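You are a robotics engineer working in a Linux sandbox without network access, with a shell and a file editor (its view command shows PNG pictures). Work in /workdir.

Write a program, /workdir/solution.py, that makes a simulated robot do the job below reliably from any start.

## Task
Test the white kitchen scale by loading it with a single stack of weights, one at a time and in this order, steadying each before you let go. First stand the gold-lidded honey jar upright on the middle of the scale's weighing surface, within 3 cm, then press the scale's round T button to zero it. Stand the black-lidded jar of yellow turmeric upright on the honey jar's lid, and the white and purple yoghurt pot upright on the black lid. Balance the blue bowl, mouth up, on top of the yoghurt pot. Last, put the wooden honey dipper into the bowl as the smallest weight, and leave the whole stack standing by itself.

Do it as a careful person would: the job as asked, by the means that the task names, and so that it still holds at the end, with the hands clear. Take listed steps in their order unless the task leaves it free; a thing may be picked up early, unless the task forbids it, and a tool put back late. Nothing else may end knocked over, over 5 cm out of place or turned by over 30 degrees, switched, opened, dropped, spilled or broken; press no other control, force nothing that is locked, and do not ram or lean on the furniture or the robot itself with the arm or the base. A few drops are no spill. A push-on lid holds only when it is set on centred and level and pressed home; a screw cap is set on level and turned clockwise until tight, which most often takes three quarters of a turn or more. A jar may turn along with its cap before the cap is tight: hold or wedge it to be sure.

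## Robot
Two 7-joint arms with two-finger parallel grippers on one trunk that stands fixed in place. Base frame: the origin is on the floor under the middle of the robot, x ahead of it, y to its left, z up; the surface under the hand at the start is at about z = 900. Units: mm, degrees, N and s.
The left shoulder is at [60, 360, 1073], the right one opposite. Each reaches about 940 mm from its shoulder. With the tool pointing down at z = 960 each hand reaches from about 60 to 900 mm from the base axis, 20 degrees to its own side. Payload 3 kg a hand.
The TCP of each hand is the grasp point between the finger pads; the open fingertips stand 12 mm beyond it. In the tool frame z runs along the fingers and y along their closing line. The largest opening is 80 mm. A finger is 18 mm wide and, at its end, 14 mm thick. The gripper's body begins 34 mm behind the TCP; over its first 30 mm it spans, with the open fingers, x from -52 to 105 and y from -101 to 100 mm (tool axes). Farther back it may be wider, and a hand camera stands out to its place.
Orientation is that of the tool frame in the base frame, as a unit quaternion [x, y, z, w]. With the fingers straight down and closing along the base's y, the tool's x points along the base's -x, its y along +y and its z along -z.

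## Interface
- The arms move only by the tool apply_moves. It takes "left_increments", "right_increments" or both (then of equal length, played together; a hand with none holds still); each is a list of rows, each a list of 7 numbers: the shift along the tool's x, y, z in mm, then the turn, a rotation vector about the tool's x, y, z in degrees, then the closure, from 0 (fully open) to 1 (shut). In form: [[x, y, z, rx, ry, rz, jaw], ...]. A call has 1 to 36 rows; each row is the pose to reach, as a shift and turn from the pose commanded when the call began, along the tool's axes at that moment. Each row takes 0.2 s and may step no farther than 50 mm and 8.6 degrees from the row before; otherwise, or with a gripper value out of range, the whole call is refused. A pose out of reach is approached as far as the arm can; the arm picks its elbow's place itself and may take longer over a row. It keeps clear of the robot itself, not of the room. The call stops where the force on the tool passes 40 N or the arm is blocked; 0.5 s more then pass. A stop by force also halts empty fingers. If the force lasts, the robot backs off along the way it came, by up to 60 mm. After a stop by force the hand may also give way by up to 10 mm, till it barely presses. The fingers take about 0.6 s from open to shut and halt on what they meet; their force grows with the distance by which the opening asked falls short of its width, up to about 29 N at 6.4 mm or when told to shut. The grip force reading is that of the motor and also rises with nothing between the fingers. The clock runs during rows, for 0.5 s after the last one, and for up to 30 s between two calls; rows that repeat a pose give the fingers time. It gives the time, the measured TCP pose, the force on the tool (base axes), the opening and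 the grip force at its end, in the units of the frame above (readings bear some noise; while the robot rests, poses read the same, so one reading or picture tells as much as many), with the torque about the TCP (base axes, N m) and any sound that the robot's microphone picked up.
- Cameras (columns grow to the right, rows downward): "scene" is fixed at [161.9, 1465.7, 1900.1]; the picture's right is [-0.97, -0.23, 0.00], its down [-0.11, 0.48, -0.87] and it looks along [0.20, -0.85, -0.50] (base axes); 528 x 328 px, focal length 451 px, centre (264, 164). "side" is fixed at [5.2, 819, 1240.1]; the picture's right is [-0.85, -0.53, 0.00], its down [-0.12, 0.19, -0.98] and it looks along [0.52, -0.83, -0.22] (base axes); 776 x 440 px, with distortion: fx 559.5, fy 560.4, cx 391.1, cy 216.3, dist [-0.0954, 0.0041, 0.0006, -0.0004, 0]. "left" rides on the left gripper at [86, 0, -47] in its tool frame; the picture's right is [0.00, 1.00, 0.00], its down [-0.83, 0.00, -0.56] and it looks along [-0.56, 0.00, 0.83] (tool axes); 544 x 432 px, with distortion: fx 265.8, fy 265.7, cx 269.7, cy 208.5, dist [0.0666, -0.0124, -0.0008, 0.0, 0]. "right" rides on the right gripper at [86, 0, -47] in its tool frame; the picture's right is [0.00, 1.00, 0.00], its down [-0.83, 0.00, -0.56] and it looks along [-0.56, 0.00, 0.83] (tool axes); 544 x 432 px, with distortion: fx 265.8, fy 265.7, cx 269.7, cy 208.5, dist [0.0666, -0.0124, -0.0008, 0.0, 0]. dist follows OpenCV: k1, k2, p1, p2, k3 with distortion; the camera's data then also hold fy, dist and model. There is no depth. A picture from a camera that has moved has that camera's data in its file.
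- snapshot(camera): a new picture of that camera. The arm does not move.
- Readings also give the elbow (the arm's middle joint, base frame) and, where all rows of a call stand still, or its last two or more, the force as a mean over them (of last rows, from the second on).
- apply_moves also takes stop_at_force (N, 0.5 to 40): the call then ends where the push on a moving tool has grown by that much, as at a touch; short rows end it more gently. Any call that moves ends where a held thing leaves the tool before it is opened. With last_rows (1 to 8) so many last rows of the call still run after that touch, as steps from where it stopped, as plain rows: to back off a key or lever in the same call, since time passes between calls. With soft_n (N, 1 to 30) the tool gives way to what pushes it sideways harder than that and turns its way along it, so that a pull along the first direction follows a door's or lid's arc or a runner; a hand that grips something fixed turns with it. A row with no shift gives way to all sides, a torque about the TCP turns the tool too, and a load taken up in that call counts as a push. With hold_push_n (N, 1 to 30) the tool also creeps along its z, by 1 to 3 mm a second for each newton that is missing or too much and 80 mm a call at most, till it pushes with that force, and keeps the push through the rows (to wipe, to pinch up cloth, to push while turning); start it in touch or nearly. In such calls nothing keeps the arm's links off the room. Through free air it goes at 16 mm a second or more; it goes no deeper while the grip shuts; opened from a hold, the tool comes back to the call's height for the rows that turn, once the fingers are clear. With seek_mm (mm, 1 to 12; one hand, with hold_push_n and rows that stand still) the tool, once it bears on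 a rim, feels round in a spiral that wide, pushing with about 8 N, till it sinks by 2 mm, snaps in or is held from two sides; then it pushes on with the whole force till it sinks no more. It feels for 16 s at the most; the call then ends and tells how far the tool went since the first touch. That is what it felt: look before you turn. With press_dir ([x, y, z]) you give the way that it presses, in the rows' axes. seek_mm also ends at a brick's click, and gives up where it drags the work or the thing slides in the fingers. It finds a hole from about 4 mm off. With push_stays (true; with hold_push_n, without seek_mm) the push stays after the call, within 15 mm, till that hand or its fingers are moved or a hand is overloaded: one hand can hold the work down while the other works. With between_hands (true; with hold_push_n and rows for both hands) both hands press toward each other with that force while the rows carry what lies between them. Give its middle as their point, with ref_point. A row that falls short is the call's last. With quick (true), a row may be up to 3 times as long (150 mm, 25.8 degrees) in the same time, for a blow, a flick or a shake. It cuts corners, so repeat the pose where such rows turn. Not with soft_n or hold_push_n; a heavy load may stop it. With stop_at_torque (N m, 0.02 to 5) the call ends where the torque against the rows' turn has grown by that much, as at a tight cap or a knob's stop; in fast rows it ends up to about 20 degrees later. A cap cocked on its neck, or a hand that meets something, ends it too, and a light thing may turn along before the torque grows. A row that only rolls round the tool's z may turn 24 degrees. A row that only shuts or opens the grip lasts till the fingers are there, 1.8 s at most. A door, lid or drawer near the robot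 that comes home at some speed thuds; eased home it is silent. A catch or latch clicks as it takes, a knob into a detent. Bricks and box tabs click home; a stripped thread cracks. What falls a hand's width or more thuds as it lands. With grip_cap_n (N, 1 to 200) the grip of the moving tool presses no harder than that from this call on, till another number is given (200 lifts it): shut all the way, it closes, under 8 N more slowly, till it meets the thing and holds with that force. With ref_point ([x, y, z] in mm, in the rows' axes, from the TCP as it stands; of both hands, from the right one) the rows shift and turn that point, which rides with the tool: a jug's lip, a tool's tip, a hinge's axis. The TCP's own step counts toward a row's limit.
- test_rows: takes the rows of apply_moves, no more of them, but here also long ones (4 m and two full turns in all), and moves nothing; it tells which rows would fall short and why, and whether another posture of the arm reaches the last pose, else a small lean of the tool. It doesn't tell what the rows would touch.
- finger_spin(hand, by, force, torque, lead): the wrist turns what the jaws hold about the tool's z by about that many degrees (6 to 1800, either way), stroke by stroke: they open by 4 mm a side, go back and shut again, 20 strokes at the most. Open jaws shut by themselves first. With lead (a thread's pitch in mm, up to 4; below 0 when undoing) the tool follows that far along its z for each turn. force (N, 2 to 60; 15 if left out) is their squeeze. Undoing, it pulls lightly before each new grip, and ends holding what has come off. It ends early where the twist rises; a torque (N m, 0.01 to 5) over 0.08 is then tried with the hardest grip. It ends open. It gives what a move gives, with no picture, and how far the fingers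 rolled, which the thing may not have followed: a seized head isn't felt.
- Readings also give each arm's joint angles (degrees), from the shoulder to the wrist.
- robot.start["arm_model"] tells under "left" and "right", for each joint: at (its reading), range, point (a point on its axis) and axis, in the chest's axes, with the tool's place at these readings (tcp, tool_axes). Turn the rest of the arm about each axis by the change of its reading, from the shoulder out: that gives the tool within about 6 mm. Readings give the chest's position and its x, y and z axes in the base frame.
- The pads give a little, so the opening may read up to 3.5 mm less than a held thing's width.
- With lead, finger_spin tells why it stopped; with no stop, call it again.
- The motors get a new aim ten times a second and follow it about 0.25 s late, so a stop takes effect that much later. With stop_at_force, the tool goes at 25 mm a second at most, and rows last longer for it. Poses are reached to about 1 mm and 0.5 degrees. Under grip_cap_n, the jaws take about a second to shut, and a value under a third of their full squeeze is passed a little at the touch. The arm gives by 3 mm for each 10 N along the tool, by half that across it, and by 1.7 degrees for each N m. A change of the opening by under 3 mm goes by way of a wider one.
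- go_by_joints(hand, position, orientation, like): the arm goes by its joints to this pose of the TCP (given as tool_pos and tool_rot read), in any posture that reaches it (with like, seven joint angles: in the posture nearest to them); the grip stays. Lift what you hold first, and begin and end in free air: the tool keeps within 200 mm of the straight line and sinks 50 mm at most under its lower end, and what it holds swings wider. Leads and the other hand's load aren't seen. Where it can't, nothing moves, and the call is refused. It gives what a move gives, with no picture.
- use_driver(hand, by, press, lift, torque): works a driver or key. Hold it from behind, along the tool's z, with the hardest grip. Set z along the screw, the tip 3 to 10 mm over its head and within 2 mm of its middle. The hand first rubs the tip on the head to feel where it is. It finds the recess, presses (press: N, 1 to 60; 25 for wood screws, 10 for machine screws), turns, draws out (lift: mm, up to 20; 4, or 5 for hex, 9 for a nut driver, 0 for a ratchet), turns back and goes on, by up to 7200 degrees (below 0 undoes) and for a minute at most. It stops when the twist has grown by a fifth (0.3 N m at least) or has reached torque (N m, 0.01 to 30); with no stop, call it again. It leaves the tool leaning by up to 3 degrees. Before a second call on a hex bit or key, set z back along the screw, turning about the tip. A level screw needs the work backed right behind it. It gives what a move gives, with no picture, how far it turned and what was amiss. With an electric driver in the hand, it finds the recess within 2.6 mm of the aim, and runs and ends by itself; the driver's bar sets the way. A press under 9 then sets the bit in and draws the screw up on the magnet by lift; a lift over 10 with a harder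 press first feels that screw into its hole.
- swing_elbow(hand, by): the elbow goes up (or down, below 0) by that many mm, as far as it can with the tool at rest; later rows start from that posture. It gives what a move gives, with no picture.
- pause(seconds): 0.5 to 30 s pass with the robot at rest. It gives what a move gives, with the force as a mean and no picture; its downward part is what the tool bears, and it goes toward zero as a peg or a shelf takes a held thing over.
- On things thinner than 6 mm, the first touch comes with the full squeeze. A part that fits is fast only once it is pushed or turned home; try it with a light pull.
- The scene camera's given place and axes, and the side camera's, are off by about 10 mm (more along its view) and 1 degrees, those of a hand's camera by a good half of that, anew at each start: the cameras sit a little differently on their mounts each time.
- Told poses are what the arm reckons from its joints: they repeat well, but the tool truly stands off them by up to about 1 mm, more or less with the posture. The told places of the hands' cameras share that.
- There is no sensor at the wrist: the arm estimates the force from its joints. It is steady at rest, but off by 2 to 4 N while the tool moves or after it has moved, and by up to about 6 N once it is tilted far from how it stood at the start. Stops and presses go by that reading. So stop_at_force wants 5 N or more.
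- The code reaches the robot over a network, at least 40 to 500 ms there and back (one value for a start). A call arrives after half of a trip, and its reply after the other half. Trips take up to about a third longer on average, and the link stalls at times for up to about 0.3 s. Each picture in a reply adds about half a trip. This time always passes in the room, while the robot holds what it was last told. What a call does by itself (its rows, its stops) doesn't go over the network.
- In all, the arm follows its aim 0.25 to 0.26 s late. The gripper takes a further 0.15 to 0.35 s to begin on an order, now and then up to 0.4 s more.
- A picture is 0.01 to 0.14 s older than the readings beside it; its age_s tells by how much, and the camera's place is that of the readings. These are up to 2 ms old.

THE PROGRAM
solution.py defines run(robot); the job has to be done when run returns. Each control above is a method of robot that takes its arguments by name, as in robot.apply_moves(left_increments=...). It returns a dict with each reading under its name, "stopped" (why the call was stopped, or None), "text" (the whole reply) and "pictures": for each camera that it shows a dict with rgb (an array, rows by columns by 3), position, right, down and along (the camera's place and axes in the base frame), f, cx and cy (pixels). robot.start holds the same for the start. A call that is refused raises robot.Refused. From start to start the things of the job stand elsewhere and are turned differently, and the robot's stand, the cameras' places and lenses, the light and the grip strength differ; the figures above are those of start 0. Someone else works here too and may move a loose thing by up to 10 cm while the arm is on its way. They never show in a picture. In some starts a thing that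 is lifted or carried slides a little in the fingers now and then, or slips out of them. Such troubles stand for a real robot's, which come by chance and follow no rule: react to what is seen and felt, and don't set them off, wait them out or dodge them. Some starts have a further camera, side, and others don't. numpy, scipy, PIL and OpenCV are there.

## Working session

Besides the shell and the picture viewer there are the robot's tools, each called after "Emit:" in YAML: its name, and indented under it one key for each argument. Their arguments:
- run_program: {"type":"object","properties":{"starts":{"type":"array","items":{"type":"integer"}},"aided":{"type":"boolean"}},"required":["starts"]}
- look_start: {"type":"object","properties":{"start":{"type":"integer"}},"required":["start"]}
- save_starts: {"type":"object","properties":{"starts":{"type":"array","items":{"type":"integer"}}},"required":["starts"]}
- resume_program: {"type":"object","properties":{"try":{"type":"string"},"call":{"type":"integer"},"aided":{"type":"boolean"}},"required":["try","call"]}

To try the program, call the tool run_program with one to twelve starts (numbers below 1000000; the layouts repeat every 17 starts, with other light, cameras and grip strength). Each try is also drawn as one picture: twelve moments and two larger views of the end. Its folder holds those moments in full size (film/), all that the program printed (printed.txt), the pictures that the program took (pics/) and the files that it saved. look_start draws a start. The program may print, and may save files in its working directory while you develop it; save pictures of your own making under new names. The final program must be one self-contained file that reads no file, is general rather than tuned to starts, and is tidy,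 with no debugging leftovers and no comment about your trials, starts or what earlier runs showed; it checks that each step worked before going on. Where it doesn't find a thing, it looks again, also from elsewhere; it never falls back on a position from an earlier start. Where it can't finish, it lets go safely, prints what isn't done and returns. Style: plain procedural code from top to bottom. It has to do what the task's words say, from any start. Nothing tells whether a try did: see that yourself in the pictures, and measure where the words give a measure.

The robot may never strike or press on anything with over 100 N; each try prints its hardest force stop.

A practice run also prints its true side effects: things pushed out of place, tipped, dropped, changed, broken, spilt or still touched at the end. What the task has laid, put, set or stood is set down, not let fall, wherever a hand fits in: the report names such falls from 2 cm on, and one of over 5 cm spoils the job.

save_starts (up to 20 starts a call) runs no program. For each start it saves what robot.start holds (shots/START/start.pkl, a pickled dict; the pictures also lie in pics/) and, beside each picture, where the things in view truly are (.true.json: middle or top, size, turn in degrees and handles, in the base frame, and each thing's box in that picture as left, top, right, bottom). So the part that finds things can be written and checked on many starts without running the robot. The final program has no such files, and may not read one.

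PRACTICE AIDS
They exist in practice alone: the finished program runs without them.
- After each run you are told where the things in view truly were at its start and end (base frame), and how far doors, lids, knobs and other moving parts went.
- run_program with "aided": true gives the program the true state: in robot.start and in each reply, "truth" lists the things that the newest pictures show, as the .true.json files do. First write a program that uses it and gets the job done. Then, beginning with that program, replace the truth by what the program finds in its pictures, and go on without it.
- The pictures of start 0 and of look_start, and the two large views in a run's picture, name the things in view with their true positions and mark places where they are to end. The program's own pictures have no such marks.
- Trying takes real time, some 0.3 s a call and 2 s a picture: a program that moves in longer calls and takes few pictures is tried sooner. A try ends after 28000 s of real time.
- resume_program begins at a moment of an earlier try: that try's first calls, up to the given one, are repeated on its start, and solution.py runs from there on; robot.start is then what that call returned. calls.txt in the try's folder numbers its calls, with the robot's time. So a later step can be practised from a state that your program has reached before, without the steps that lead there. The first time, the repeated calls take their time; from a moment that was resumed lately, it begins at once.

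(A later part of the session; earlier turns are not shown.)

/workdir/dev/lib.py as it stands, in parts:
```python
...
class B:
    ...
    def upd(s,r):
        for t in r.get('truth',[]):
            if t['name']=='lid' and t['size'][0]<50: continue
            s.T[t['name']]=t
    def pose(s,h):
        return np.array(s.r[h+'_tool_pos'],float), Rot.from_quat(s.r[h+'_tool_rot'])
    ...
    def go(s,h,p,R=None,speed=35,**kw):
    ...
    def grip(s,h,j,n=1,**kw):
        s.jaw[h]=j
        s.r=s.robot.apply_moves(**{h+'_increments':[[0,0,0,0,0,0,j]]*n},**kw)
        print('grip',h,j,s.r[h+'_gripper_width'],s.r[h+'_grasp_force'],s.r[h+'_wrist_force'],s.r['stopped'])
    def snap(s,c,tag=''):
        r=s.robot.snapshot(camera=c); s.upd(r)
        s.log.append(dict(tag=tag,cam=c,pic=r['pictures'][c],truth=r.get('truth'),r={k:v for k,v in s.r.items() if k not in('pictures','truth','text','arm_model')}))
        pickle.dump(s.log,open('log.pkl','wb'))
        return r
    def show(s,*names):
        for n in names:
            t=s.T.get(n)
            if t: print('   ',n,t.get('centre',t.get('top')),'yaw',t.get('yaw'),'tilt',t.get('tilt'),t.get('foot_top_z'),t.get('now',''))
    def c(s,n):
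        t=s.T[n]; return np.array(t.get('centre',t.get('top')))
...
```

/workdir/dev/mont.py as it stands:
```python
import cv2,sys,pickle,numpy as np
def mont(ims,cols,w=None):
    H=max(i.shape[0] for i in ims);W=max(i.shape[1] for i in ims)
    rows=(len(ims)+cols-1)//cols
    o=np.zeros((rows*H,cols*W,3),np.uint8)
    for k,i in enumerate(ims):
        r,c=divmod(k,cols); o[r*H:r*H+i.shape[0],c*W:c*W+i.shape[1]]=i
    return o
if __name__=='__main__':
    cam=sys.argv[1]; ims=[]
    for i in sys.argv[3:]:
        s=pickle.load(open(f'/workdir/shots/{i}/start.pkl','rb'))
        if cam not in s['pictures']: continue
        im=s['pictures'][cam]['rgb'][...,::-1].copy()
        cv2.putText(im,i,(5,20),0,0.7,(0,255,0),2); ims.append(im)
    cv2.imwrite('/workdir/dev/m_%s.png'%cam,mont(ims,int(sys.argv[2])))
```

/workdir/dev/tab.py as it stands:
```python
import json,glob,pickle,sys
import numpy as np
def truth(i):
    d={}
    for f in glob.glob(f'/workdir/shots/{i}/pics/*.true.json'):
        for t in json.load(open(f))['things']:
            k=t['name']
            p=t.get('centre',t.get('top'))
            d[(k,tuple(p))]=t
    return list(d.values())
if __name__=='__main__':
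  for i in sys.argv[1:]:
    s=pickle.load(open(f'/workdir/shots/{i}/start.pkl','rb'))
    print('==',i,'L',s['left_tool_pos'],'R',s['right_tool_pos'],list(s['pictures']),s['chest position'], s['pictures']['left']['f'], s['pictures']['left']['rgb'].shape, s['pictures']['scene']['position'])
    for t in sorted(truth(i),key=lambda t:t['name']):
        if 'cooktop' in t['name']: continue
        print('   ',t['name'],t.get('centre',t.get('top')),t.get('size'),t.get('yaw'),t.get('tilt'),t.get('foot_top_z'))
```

Emit:
resume_program:
  try: "006_start11"
  call: 78
  aided: true

```text
start 11: the program ran to its end; ended at 262 s after 82 calls; force stops 0; side effects: turmeric jar/cap is still touched; picture: runs/007_start11/film.png
truly, at the start (base frame, mm): honey jar middle [387.0, -97.0, 948.0], turned -105.0 degrees; kitchen scale pan top [488.0, 50.0, 918.0], turned -90.0 degrees; kitchen scale tare button middle [384.0, -5.0, 919.0], slid to -0.0 (shut 0.0, open 2.0); turmeric jar middle [517.0, 274.0, 943.0], turned -58.0 degrees; lid middle [387.0, -97.0, 992.0], turned -105.0 degrees; yoghurt pot middle [383.0, 271.0, 934.0], turned -21.0 degrees; black jar lid middle [517.0, 274.0, 982.0], turned -58.0 degrees; cereal bowl middle [550.0, -183.0, 934.0], turned -90.0 degrees; honey dipper middle [827.0, -98.0, 908.0], turned -132.0 degrees; tea strainer middle [565.0, -450.0, 924.0], turned 82.0 degrees; cooktop plus key middle [578.0, 476.0, 958.0], slid to -0.0 (shut 0.0, open 2.0); kitchen scale middle [470.0, 50.0, 909.0], turned -90.0 degrees; glass mug middle [698.0, -450.0, 961.0], turned -125.0 degrees; wooden spoon middle [680.0, 365.0, 908.0], turned 2.0 degrees; cooktop minus key middle [578.0, 527.0, 958.0], slid to -0.0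 (shut 0.0, open 2.0); dried flower middle [744.0, 154.0, 921.0], turned -90.0 degrees
truly, at the end (base frame, mm): honey jar middle [489.0, 55.0, 966.0], turned -164.0 degrees; kitchen scale pan top [488.0, 50.0, 918.0], turned -90.0 degrees; kitchen scale tare button middle [384.0, -5.0, 919.0], slid to -0.0 (shut 0.0, open 2.0); turmeric jar middle [488.0, 37.0, 1061.0], turned -51.0 degrees; lid middle [489.0, 55.0, 1010.0], turned -164.0 degrees; yoghurt pot middle [383.0, 271.0, 934.0], turned -21.0 degrees; black jar lid middle [488.0, 37.0, 1100.0], turned -51.0 degrees; cereal bowl middle [550.0, -183.0, 934.0], turned -90.0 degrees; honey dipper middle [827.0, -98.0, 908.0], turned -132.0 degrees; kitchen scale middle [470.0, 50.0, 909.0], turned -90.0 degrees; dried flower middle [744.0, 154.0, 921.0], turned -90.0 degrees; top drawer unit drawer middle [491.0, 50.0, 779.0], slid to 0.0 (shut 0.0, open 475.0); glass mug middle [790.0, 38.0, 969.0], turned -90.0 degrees; white plate middle [790.0, 48.0, 910.0], turned -90.0 degrees; wooden spoon middle [680.0, 365.0, 908.0], turned 2.0 degrees; tea strainer middle [565.0, -450.0, 924.0], turned 82.0 degrees
truly, parts that move: kitchen scale tare button slides from 0 (shut) to 2 (open) mm: -0 at the start, -0 to 1.6 on the way, -0 at the end; cooktop plus key slides from 0 (shut) to 2 (open) mm: -0 at the start, -0 to -0 on the way, -0 at the end; cooktop minus key slides from 0 (shut) to 2 (open) mm: -0 at the start, -0 to -0 on the way, -0 at the end; top drawer unit drawer slides from 0 (shut) to 475 (open) mm: 0 at the start, 0 to 0 on the way, 0 at the end; second drawer unit drawer slides from 0 (shut) to 475 (open) mm: 0 at the start, 0 to 0 on the way, 0 at the end
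d by as much as was asked; the commanded pose now lies on the row's line, as far along as the tool got [-1.5, 0.3, -0.3]
go left [ 488   50 1090] -> [ 487.6   49.7 1098. ] ang 0.0 stopped in row 10 (left hand): the force on the tool changed by as much as was asked; the commanded pose now lies on the row's line, as far along as the tool got [-0.2, 0.5, -1.3]
go left [ 488   50 1090] -> [ 487.9   50.4 1098.3] ang 0.0 stopped in row 9 (left hand): the force on the tool changed by as much as was asked; the commanded pose now lies on the row's line, as far along as the tool got [-0.5, 0.0, 1.6]
go left [ 488   50 1090] -> [ 488.2   49.4 1098.5] ang 0.0 stopped in row 9 (left hand): the force on the tool changed by as much as was asked; the commanded pose now lies on the row's line, as far along as the tool got [0.1, 1.3, -2.1]
go left [ 488   50 1090] -> [ 487.7   49.9 1098.7] ang 0.0 stopped in row 9 (left hand): the force on the tool changed by as much as was asked; the commanded pose now lies on the row's line, as far along as the tool got [-0.2, 0.9, -1.2]
go left [ 488   50 1090] -> [ 487.9   49.9 1098.6] ang 0.0 stopped in row 10 (left hand): the force on the tool changed by as much as was asked; the commanded pose now lies on the row's line, as far along as the tool got [-0.5, -0.1, -0.5]
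go left [ 488   50 1090] -> [ 488.1   49.9 1098.3] ang 0.0 stopped in row 10 (left hand): the force on the tool changed by as much as was asked; the commanded pose now lies on the row's line, as far along as the tool got [0.5, 0.3, 0.0]
go left [ 488   50 1090] -> [ 487.6   49.3 1098.1] ang 0.0 stopped in row 10 (left hand): the force on the tool changed by as much as was asked; the commanded pose now lies on the row's line, as far along as the tool got [0.0, 0.1, -0.1]
go left [ 488   50 1090] -> [ 487.8   50.1 1098.1] ang 0.0 stopped in row 10 (left hand): the force on the tool changed by as much as was asked; the commanded pose now lies on the row's line, as far along as the tool got [0.7, 0.4, 1.3]
go left [ 488   50 1090] -> [ 487.7   50.  1098.1] ang 0.0 stopped in row 11 (left hand): the force on the tool changed by as much as was asked; the commanded pose now lies on the row's line, as far along as the tool got [0.2, 1.1, -0.7]
go left [ 488   50 1090] -> [ 488.3   50.1 1098.3] ang 0.1 stopped in row 10 (left hand): the force on the tool changed by as much as was asked; the commanded pose now lies on the row's line, as far along as the tool got [-0.8, 1.4, 0.9]
```

```bash
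cd /workdir; d=$(ls -dt runs/* | head -1); echo $d; head -1 $d/printed.txt; cat $d/o.txt
```

```text
runs/007_start11
first fast (array([ 0.8, 12.6]), 79.9)
fast (array([-0.7, -0.5]), 79.9) 1.3
steps (array([ 1. , -0.2]), 79.7) 2.6
ramp ((array([-0.1,  0.4]), 57.1), (array([-0.1,  0.4]), 79.9)) 2.9
fast (array([-0.8, -0.2]), 79.9) 1.2
steps (array([0.3, 0.4]), 79.9) 2.7
ramp ((array([0.4, 0.3]), 57.1), (array([0.4, 0.3]), 79.9)) 2.8
fast (array([ -0.9, -12.4]), 79.9) 1.2
steps (array([-0.3, 12.8]), 79.9) 2.5
ramp ((array([-0.8, -1.9]), 57.8), (array([ -0.7, -12.9]), 79.9)) 2.5
fast (array([  0.1, -12.9]), 79.9) 1.2
steps (array([ -1.1, -13.1]), 79.9) 2.9
ramp ((array([-1.6, -0.3]), 57.6), (array([-1.6, -0.3]), 79.7)) 2.5
fast (array([-0.8, -1.1]), 79.4) 1.2
steps (array([ 0.3, 13. ]), 79.9) 3.0
ramp ((array([-0.3, -2.1]), 57.4), (array([ -0.3, -13.1]), 79.9)) 2.8
```

```bash
cd /workdir; cat > solution.py <<'E'
import sys; sys.path.insert(0,'/workdir/dev')
from lib import *
def run(robot):
    sys.stdout=open('out.txt','w',buffering=1)
    b=B(robot); h='left'; name='turmeric jar'; b.jaw[h]=1
    def op(js,dz=0,**kw):
        b.r=robot.apply_moves(left_increments=[[0,0,dz,0,0,0,j] for j in js],**kw); b.jaw[h]=js[-1]; b.upd(b.r)
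        return b.c(name)[:2]-b.pose(h)[0][:2], b.r['left_gripper_width']
    b.snap(h); op([0])
    for dz,push in ((9,0),(9,1.2),(4,0),(4,1.2),(13,1.2),(26,1.2)):
      o=[]
      for k in range(8):
        b.go(h,[*b.c(name)[:2],1107-dz]); op([1]); b.go(h,[488,50,1120-dz],None,10); b.go(h,[488,50,1099-dz],None,3,stop_at_force=5)
        z=b.pose(h)[0][2]
        if push: op([1],push)
        f=b.r['left_wrist_force'][2]; w=b.r['left_gripper_width']
        d=op([0])[0]; o.append((round(float(d[1]),1),round(float(z+dz),1),f))
      print(dz,push,w,o,file=open('o.txt','a'))
    b.go(h,[488,50,1200])
E
```

```text
(no output)
```

Emit:
resume_program:
  try: "006_start11"
  call: 78
  aided: true

```text
start 11: the program ran to its end; ended at 535 s after 275 calls; force stops 0; side effects: none; picture: runs/008_start11/film.png
truly, at the start (base frame, mm): honey jar middle [387.0, -97.0, 948.0], turned -105.0 degrees; kitchen scale pan top [488.0, 50.0, 918.0], turned -90.0 degrees; kitchen scale tare button middle [384.0, -5.0, 919.0], slid to -0.0 (shut 0.0, open 2.0); turmeric jar middle [517.0, 274.0, 943.0], turned -58.0 degrees; lid middle [387.0, -97.0, 992.0], turned -105.0 degrees; yoghurt pot middle [383.0, 271.0, 934.0], turned -21.0 degrees; black jar lid middle [517.0, 274.0, 982.0], turned -58.0 degrees; cereal bowl middle [550.0, -183.0, 934.0], turned -90.0 degrees; honey dipper middle [827.0, -98.0, 908.0], turned -132.0 degrees; tea strainer middle [565.0, -450.0, 924.0], turned 82.0 degrees; cooktop plus key middle [578.0, 476.0, 958.0], slid to -0.0 (shut 0.0, open 2.0); kitchen scale middle [470.0, 50.0, 909.0], turned -90.0 degrees; glass mug middle [698.0, -450.0, 961.0], turned -125.0 degrees; wooden spoon middle [680.0, 365.0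, 908.0], turned 2.0 degrees; cooktop minus key middle [578.0, 527.0, 958.0], slid to -0.0 (shut 0.0, open 2.0); dried flower middle [744.0, 154.0, 921.0], turned -90.0 degrees
truly, at the end (base frame, mm): honey jar middle [490.0, 55.0, 966.0], turned -164.0 degrees; kitchen scale pan top [488.0, 50.0, 918.0], turned -90.0 degrees; kitchen scale tare button middle [384.0, -5.0, 919.0], slid to -0.0 (shut 0.0, open 2.0); turmeric jar middle [488.0, 50.0, 1060.0], turned -45.0 degrees; lid middle [490.0, 55.0, 1010.0], turned -164.0 degrees; yoghurt pot middle [383.0, 271.0, 934.0], turned -21.0 degrees; black jar lid middle [488.0, 50.0, 1099.0], turned -45.0 degrees; cereal bowl middle [550.0, -183.0, 934.0], turned -90.0 degrees; honey dipper middle [827.0, -98.0, 908.0], turned -132.0 degrees; kitchen scale middle [470.0, 50.0, 909.0], turned -90.0 degrees; dried flower middle [744.0, 154.0, 921.0], turned -90.0 degrees; glass mug middle [790.0, 38.0, 969.0], turned -90.0 degrees; dried flower middle [794.0, 175.0, 922.0], turned -90.0 degrees; top drawer unit drawer middle [491.0, 50.0, 779.0], slid to 0.0 (shut 0.0, open 475.0); white plate middle [790.0, 48.0, 910.0], turned -90.0 degrees; tea strainer middle [565.0, -450.0, 924.0], turned 82.0 degrees
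truly, parts that move: kitchen scale tare button slides from 0 (shut) to 2 (open) mm: -0 at the start, -0 to -0 on the way, -0 at the end; cooktop plus key slides from 0 (shut) to 2 (open) mm: -0 at the start, -0 to -0 on the way, -0 at the end; cooktop minus key slides from 0 (shut) to 2 (open) mm: -0 at the start, -0 to -0 on the way, -0 at the end; top drawer unit drawer slides from 0 (shut) to 475 (open) mm: 0 at the start, 0 to 0 on the way, 0 at the end
```

```bash
cd /workdir; d=$(ls -dt runs/* | head -1); echo $d; cat $d/o.txt; python3 - <<'E'
import pickle,cv2,sys
sys.path.insert(0,'dev')
from mont import mont
ims=[]
for tag in ('survey','turmeric jar near','cereal bowl near','dipper look'):
  for i in (3,4,5,8,9,12):
    L=pickle.load(open(f'runs/006_start{i}/log.pkl','rb'))
    e=[l for l in L if l['tag']==tag][-1]
    im=cv2.resize(e['pic']['rgb'][...,::-1],None,fx=.5,fy=.5,interpolation=cv2.INTER_AREA); cv2.putText(im,str(i),(3,14),0,0.5,(0,255,0),1); ims.append(im)
cv2.imwrite('dev/v.png',mont(ims,6))
E
```

```text
runs/008_start11
9 0 53.3 [(-0.1, 1107.0, 0.9), (-0.3, 1106.8, -0.3), (-0.2, 1106.9, -0.5), (-0.4, 1107.0, 1.2), (0.3, 1106.8, 0.2), (-0.7, 1106.6, 1.4), (-0.2, 1106.8, 0.5), (-0.1, 1106.8, 0.2)]
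9 1.2 53.0 [(0.6, 1106.9, 3.5), (0.1, 1104.8, 2.6), (0.0, 1106.0, 2.4), (-0.2, 1105.6, 2.4), (-0.2, 1106.6, 2.4), (-0.3, 1105.2, 2.3), (0.2, 1105.6, 3.1), (-0.4, 1106.8, 2.3)]
4 0 53.0 [(0.2, 1105.6, 0.1), (0.1, 1106.4, 0.7), (0.0, 1120.7, -0.4), (0.1, 1107.1, 0.4), (-0.1, 1107.2, -0.5), (0.2, 1107.1, -0.6), (-0.1, 1107.2, -0.1), (-0.1, 1107.3, 0.6)]
4 1.2 53.0 [(-0.4, 1107.0, 3.8), (0.3, 1107.6, 3.1), (-0.9, 1106.4, 3.3), (-0.2, 1105.5, 2.7), (0.6, 1105.6, 2.6), (0.0, 1105.6, 2.4), (-0.1, 1105.5, 2.3), (-0.1, 1105.3, 2.5)]
13 1.2 53.5 [(-0.4, 1107.4, 3.3), (-0.4, 1107.5, 2.1), (0.2, 1107.3, 1.4), (-0.4, 1107.5, 1.1), (-0.5, 1107.4, 2.3), (0.5, 1106.9, 2.6), (0.2, 1106.1, 3.0), (-0.5, 1106.0, 3.4)]
26 1.2 61.4 [(-0.4, 1105.5, 2.6), (-0.3, 1106.7, 2.3), (0.0, 1106.3, 3.0), (0.1, 1105.7, 2.6), (0.0, 1105.7, 2.7), (0.0, 1106.4, 3.2), (-0.3, 1105.2, 3.0), (0.1, 1105.4, 2.2)]
```

View /workdir/dev/v.png

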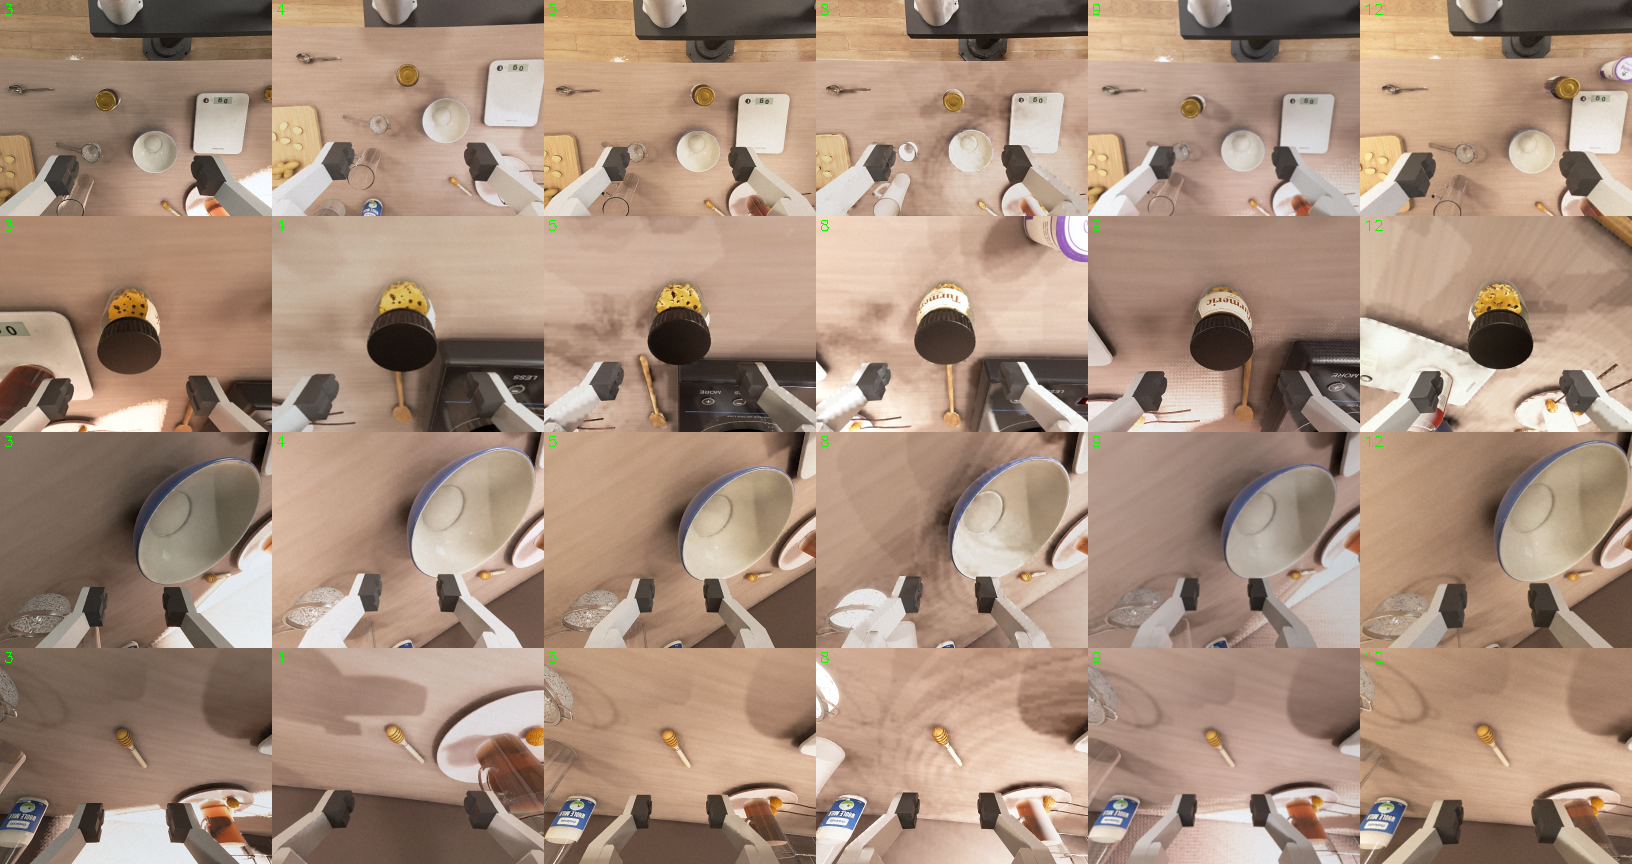

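```bash
cd /workdir; cat > solution.py <<'E'
import sys; sys.path.insert(0,'/workdir/dev')
from lib import *
def run(robot):
    b=B(robot); h='left'; name='turmeric jar'
    b.snap(h); c=b.c(name)
    for k in range(3):
        b.go(h,[c[0],c[1],989-26],None,15); b.grip(h,1)
        b.go(h,[c[0],c[1],1105],None,20); b.snap(h); b.show(name); print(b.pose(h)[0],b.r['left_gripper_width'])
        if b.r['left_gripper_width']<30: return
        b.go(h,[c[0]-100,c[1],1105],None,20); b.go(h,[c[0],c[1],1105],None,20);b.snap(h); b.show(name); print(b.pose(h)[0],b.r['left_gripper_width'])
        b.go(h,[c[0],c[1],1000],None,20); b.go(h,[c[0],c[1],950],None,4,stop_at_force=6); b.grip(h,0); b.snap(h); c=b.c(name)
E
sed -n 66,73p runs/006_start2/calls.txt
```

```text
66 103.5 s snapshot
67 105.3 s apply_moves
68 105.4 s snapshot
69 107.1 s apply_moves
70 107.2 s snapshot
71 109.0 s apply_moves
72 109.1 s snapshot
73 112.8 s apply_moves
```

Emit:
resume_program:
  try: "006_start2"
  call: 67
  aided: true

```text
start 2: the program ran to its end; ended at 113 s after 5 calls; force stops 0; side effects: turmeric jar was dropped, not set down; picture: runs/009_start2/film.png
truly, at the start (base frame, mm): honey jar middle [411.0, -211.0, 948.0], turned 170.0 degrees; kitchen scale pan top [488.0, 50.0, 918.0], turned -90.0 degrees; kitchen scale tare button middle [384.0, -5.0, 919.0], slid to -0.0 (shut 0.0, open 2.0); turmeric jar middle [626.0, 269.0, 943.0], turned -174.0 degrees; lid middle [411.0, -211.0, 992.0], turned 170.0 degrees; yoghurt pot middle [340.0, 385.0, 934.0], turned 117.0 degrees; black jar lid middle [626.0, 269.0, 982.0], turned -174.0 degrees; cereal bowl middle [550.0, -183.0, 934.0], turned -90.0 degrees; honey dipper middle [827.0, -98.0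, 908.0], turned -132.0 degrees; glass mug middle [698.0, -450.0, 961.0], turned -125.0 degrees; tea strainer middle [565.0, -450.0, 924.0], turned 82.0 degrees; lid middle [920.0, -440.0, 1085.0], turned -100.0 degrees; cooktop plus key middle [578.0, 476.0, 958.0], slid to -0.0 (shut 0.0, open 2.0); kitchen scale middle [470.0, 50.0, 909.0], turned -90.0 degrees; cooktop minus key middle [578.0, 527.0, 958.0], slid to -0.0 (shut 0.0, open 2.0)
truly, at the end (base frame, mm): honey jar middle [489.0, 50.0, 966.0], turned 170.0 degrees; kitchen scale pan top [488.0, 50.0, 918.0], turned -90.0 degrees; kitchen scale tare button middle [384.0, -5.0, 919.0], slid to -0.0 (shut 0.0, open 2.0); turmeric jar middle [627.0, 257.0, 943.0], turned -165.0 degrees; lid middle [489.0, 50.0, 1010.0], turned 170.0 degrees; yoghurt pot middle [340.0, 385.0, 934.0], turned 117.0 degrees; black jar lid middle [627.0, 257.0, 982.0], turned -165.0 degrees; cereal bowl middle [550.0, -183.0, 934.0], turned -90.0 degrees; honey dipper middle [827.0, -98.0, 908.0], turned -132.0 degrees; wooden spoon middle [680.0, 365.0, 908.0], turned 2.0 degrees; cooktop plus key middle [578.0, 476.0, 958.0], slid to -0.0 (shut 0.0, open 2.0); dried flower middle [744.0, 154.0, 921.0], turned -90.0 degrees; dried flower middle [794.0, 175.0, 922.0], turned -90.0 degrees; cooktop minus key middle [578.0, 527.0, 958.0], slid to -0.0 (shut 0.0, open 2.0); glass mug middle [790.0, 38.0, 969.0], turned -90.0 degrees; kitchen scale middle [470.0, 50.0, 909.0], turned -90.0 degrees
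truly, parts that move: kitchen scale tare button slides from 0 (shut) to 2 (open) mm: -0 at the start, -0 to 1.6 on the way, -0 at the end; cooktop plus key slides from 0 (shut) to 2 (open) mm: -0 at the start, -0 to -0 on the way, -0 at the end; cooktop minus key slides from 0 (shut) to 2 (open) mm: -0 at the start, -0 to -0 on the way, -0 at the end
grip left 1 63.1 42.1 [0.4, -0.4, -0.5] None
go left [ 626.  269. 1105.] -> [ 625.2  269.4 1105.2] ang 0.3 stopped in row 10 (left hand): the held thing left the tool; the commanded pose is now the measured one [0.4, -0.3, -0.2]
    turmeric jar [627.0, 257.0, 943.0] yaw -165.0 tilt 0 [900.0, 986.0] 
[ 625.2  269.4 1105.2] 0.0
```

Emit:
save_starts:
  starts: [100,101,102,103,104,105,106,107,108,109,110,111,112,113,114,115,116,117,118,119]

```text
shots/100: start.pkl, pics/000_scene.true.json, pics/000_right.true.json, pics/000_left.true.json, pics/000_side.true.json
shots/101: start.pkl, pics/000_scene.true.json, pics/000_right.true.json, pics/000_left.true.json, pics/000_side.true.json
shots/102: start.pkl, pics/000_scene.true.json, pics/000_right.true.json, pics/000_left.true.json, pics/000_side.true.json
shots/103: start.pkl, pics/000_scene.true.json, pics/000_right.true.json, pics/000_left.true.json, pics/000_side.true.json
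shots/104: start.pkl, pics/000_scene.true.json, pics/000_right.true.json, pics/000_left.true.json, pics/000_side.true.json
shots/105: start.pkl, pics/000_scene.true.json, pics/000_right.true.json, pics/000_left.true.json, pics/000_side.true.json
shots/106: start.pkl, pics/000_scene.true.json, pics/000_right.true.json, pics/000_left.true.json, pics/000_side.true.json
shots/107: start.pkl, pics/000_scene.true.json, pics/000_right.true.json, pics/000_left.true.json, pics/000_side.true.json
shots/108: start.pkl, pics/000_scene.true.json, pics/000_right.true.json, pics/000_left.true.json, pics/000_side.true.json
shots/109: start.pkl, pics/000_scene.true.json, pics/000_right.true.json, pics/000_left.true.json, pics/000_side.true.json
shots/110: start.pkl, pics/000_scene.true.json, pics/000_right.true.json, pics/000_left.true.json, pics/000_side.true.json
shots/111: start.pkl, pics/000_scene.true.json, pics/000_right.true.json, pics/000_left.true.json, pics/000_side.true.json
shots/112: start.pkl, pics/000_scene.true.json, pics/000_right.true.json, pics/000_left.true.json, pics/000_side.true.json
shots/113: start.pkl, pics/000_scene.true.json, pics/000_right.true.json, pics/000_left.true.json, pics/000_side.true.json
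shots/114: start.pkl, pics/000_scene.true.json, pics/000_right.true.json, pics/000_left.true.json, pics/000_side.true.json
shots/115: start.pkl, pics/000_scene.true.json, pics/000_right.true.json, pics/000_left.true.json, pics/000_side.true.json
shots/116: start.pkl, pics/000_scene.true.json, pics/000_right.true.json, pics/000_left.true.json, pics/000_side.true.json
shots/117: start.pkl, pics/000_scene.true.json, pics/000_right.true.json, pics/000_left.true.json, pics/000_side.true.json
shots/118: start.pkl, pics/000_scene.true.json, pics/000_right.true.json, pics/000_left.true.json, pics/000_side.true.json
shots/119: start.pkl, pics/000_scene.true.json, pics/000_right.true.json, pics/000_left.true.json, pics/000_side.true.json
```

Emit:
save_starts:
  starts: [120,121,122,123,124,125,126,127,128,129,130,131,132,133,134,135,136,137,138,139]

```text
shots/120: start.pkl, pics/000_scene.true.json, pics/000_right.true.json, pics/000_left.true.json, pics/000_side.true.json
shots/121: start.pkl, pics/000_scene.true.json, pics/000_right.true.json, pics/000_left.true.json, pics/000_side.true.json
shots/122: start.pkl, pics/000_scene.true.json, pics/000_right.true.json, pics/000_left.true.json, pics/000_side.true.json
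shots/123: start.pkl, pics/000_scene.true.json, pics/000_right.true.json, pics/000_left.true.json, pics/000_side.true.json
shots/124: start.pkl, pics/000_scene.true.json, pics/000_right.true.json, pics/000_left.true.json, pics/000_side.true.json
shots/125: start.pkl, pics/000_scene.true.json, pics/000_right.true.json, pics/000_left.true.json, pics/000_side.true.json
shots/126: start.pkl, pics/000_scene.true.json, pics/000_right.true.json, pics/000_left.true.json, pics/000_side.true.json
shots/127: start.pkl, pics/000_scene.true.json, pics/000_right.true.json, pics/000_left.true.json, pics/000_side.true.json
shots/128: start.pkl, pics/000_scene.true.json, pics/000_right.true.json, pics/000_left.true.json, pics/000_side.true.json
shots/129: start.pkl, pics/000_scene.true.json, pics/000_right.true.json, pics/000_left.true.json, pics/000_side.true.json
shots/130: start.pkl, pics/000_scene.true.json, pics/000_right.true.json, pics/000_left.true.json, pics/000_side.true.json
shots/131: start.pkl, pics/000_scene.true.json, pics/000_right.true.json, pics/000_left.true.json, pics/000_side.true.json
shots/132: start.pkl, pics/000_scene.true.json, pics/000_right.true.json, pics/000_left.true.json, pics/000_side.true.json
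shots/133: start.pkl, pics/000_scene.true.json, pics/000_right.true.json, pics/000_left.true.json, pics/000_side.true.json
shots/134: start.pkl, pics/000_scene.true.json, pics/000_right.true.json, pics/000_left.true.json, pics/000_side.true.json
shots/135: start.pkl, pics/000_scene.true.json, pics/000_right.true.json, pics/000_left.true.json, pics/000_side.true.json
shots/136: start.pkl, pics/000_scene.true.json, pics/000_right.true.json, pics/000_left.true.json, pics/000_side.true.json
shots/137: start.pkl, pics/000_scene.true.json, pics/000_right.true.json, pics/000_left.true.json, pics/000_side.true.json
shots/138: start.pkl, pics/000_scene.true.json, pics/000_right.true.json, pics/000_left.true.json, pics/000_side.true.json
shots/139: start.pkl, pics/000_scene.true.json, pics/000_right.true.json, pics/000_left.true.json, pics/000_side.true.json
```

```bash
cd /workdir; python3 - <<'E'
import pickle,cv2,sys,numpy as np
sys.path.insert(0,'dev')
from mont import mont
from tab import truth
ims=[]
for i in range(100,140):
    s=pickle.load(open(f'shots/{i}/start.pkl','rb'))
    im=cv2.resize(s['pictures']['right']['rgb'][:330,:,::-1],None,fx=.42,fy=.42,interpolation=cv2.INTER_AREA); cv2.putText(im,str(i),(3,14),0,0.5,(0,255,0),1); ims.append(im)
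    T={t['name']:t for t in truth(i)}
    if i<118: print(i,i%17,[ (T[k].get('centre',T[k].get('top'))[:2] if k in T else None) for k in ('honey jar','yoghurt pot','cereal bowl','honey dipper')],'side' in s['pictures'],s['pictures']['right']['f'])
cv2.imwrite('dev/v.png',mont(ims,7))
E
```

```text
100 15 [[505.0, -195.0], [430.0, 308.0], [650.0, -183.0], [927.0, -98.0]] True 265.8
101 16 [[353.0, -235.0], [421.0, 281.0], [600.0, -183.0], [877.0, -98.0]] True 265.8
102 0 [[367.0, -266.0], [336.0, 325.0], [500.0, -233.0], [777.0, -148.0]] True 265.8
103 1 [[337.0, -388.0], [369.0, 286.0], [550.0, -183.0], [827.0, -98.0]] True 265.8
104 2 [[411.0, -211.0], [340.0, 385.0], [550.0, -183.0], [827.0, -98.0]] True 265.8
105 3 [[427.0, -384.0], [384.0, 411.0], [600.0, -233.0], [877.0, -148.0]] True 265.8
106 4 [[358.0, -303.0], [301.0, 230.0], [500.0, -183.0], [777.0, -98.0]] True 265.8
107 5 [[410.0, -222.0], [329.0, 402.0], [600.0, -233.0], [877.0, -148.0]] True 265.8
108 6 [[283.0, -137.0], [348.0, 194.0], [500.0, -233.0], [777.0, -148.0]] True 265.8
109 7 [[333.0, -185.0], [376.0, 250.0], [550.0, -133.0], [827.0, -48.0]] True 265.8
110 8 [[430.0, -290.0], [376.0, 416.0], [600.0, -233.0], [877.0, -148.0]] True 265.8
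111 9 [[449.0, -399.0], [368.0, 388.0], [600.0, -233.0], [877.0, -148.0]] True 265.8
112 10 [[308.0, -227.0], [362.0, 303.0], [550.0, -183.0], [827.0, -98.0]] True 265.8
113 11 [[387.0, -97.0], [383.0, 271.0], [550.0, -183.0], [827.0, -98.0]] True 265.8
114 12 [[396.0, -98.0], [345.0, 73.0], [600.0, -183.0], [877.0, -98.0]] True 265.8
115 13 [[449.0, -395.0], [585.0, 95.0], [650.0, -283.0], [927.0, -198.0]] True 265.8
116 14 [[350.0, -103.0], [431.0, 425.0], [550.0, -183.0], [827.0, -98.0]] True 265.8
117 15 [[505.0, -195.0], [430.0, 308.0], [650.0, -183.0], [927.0, -98.0]] True 265.8
```

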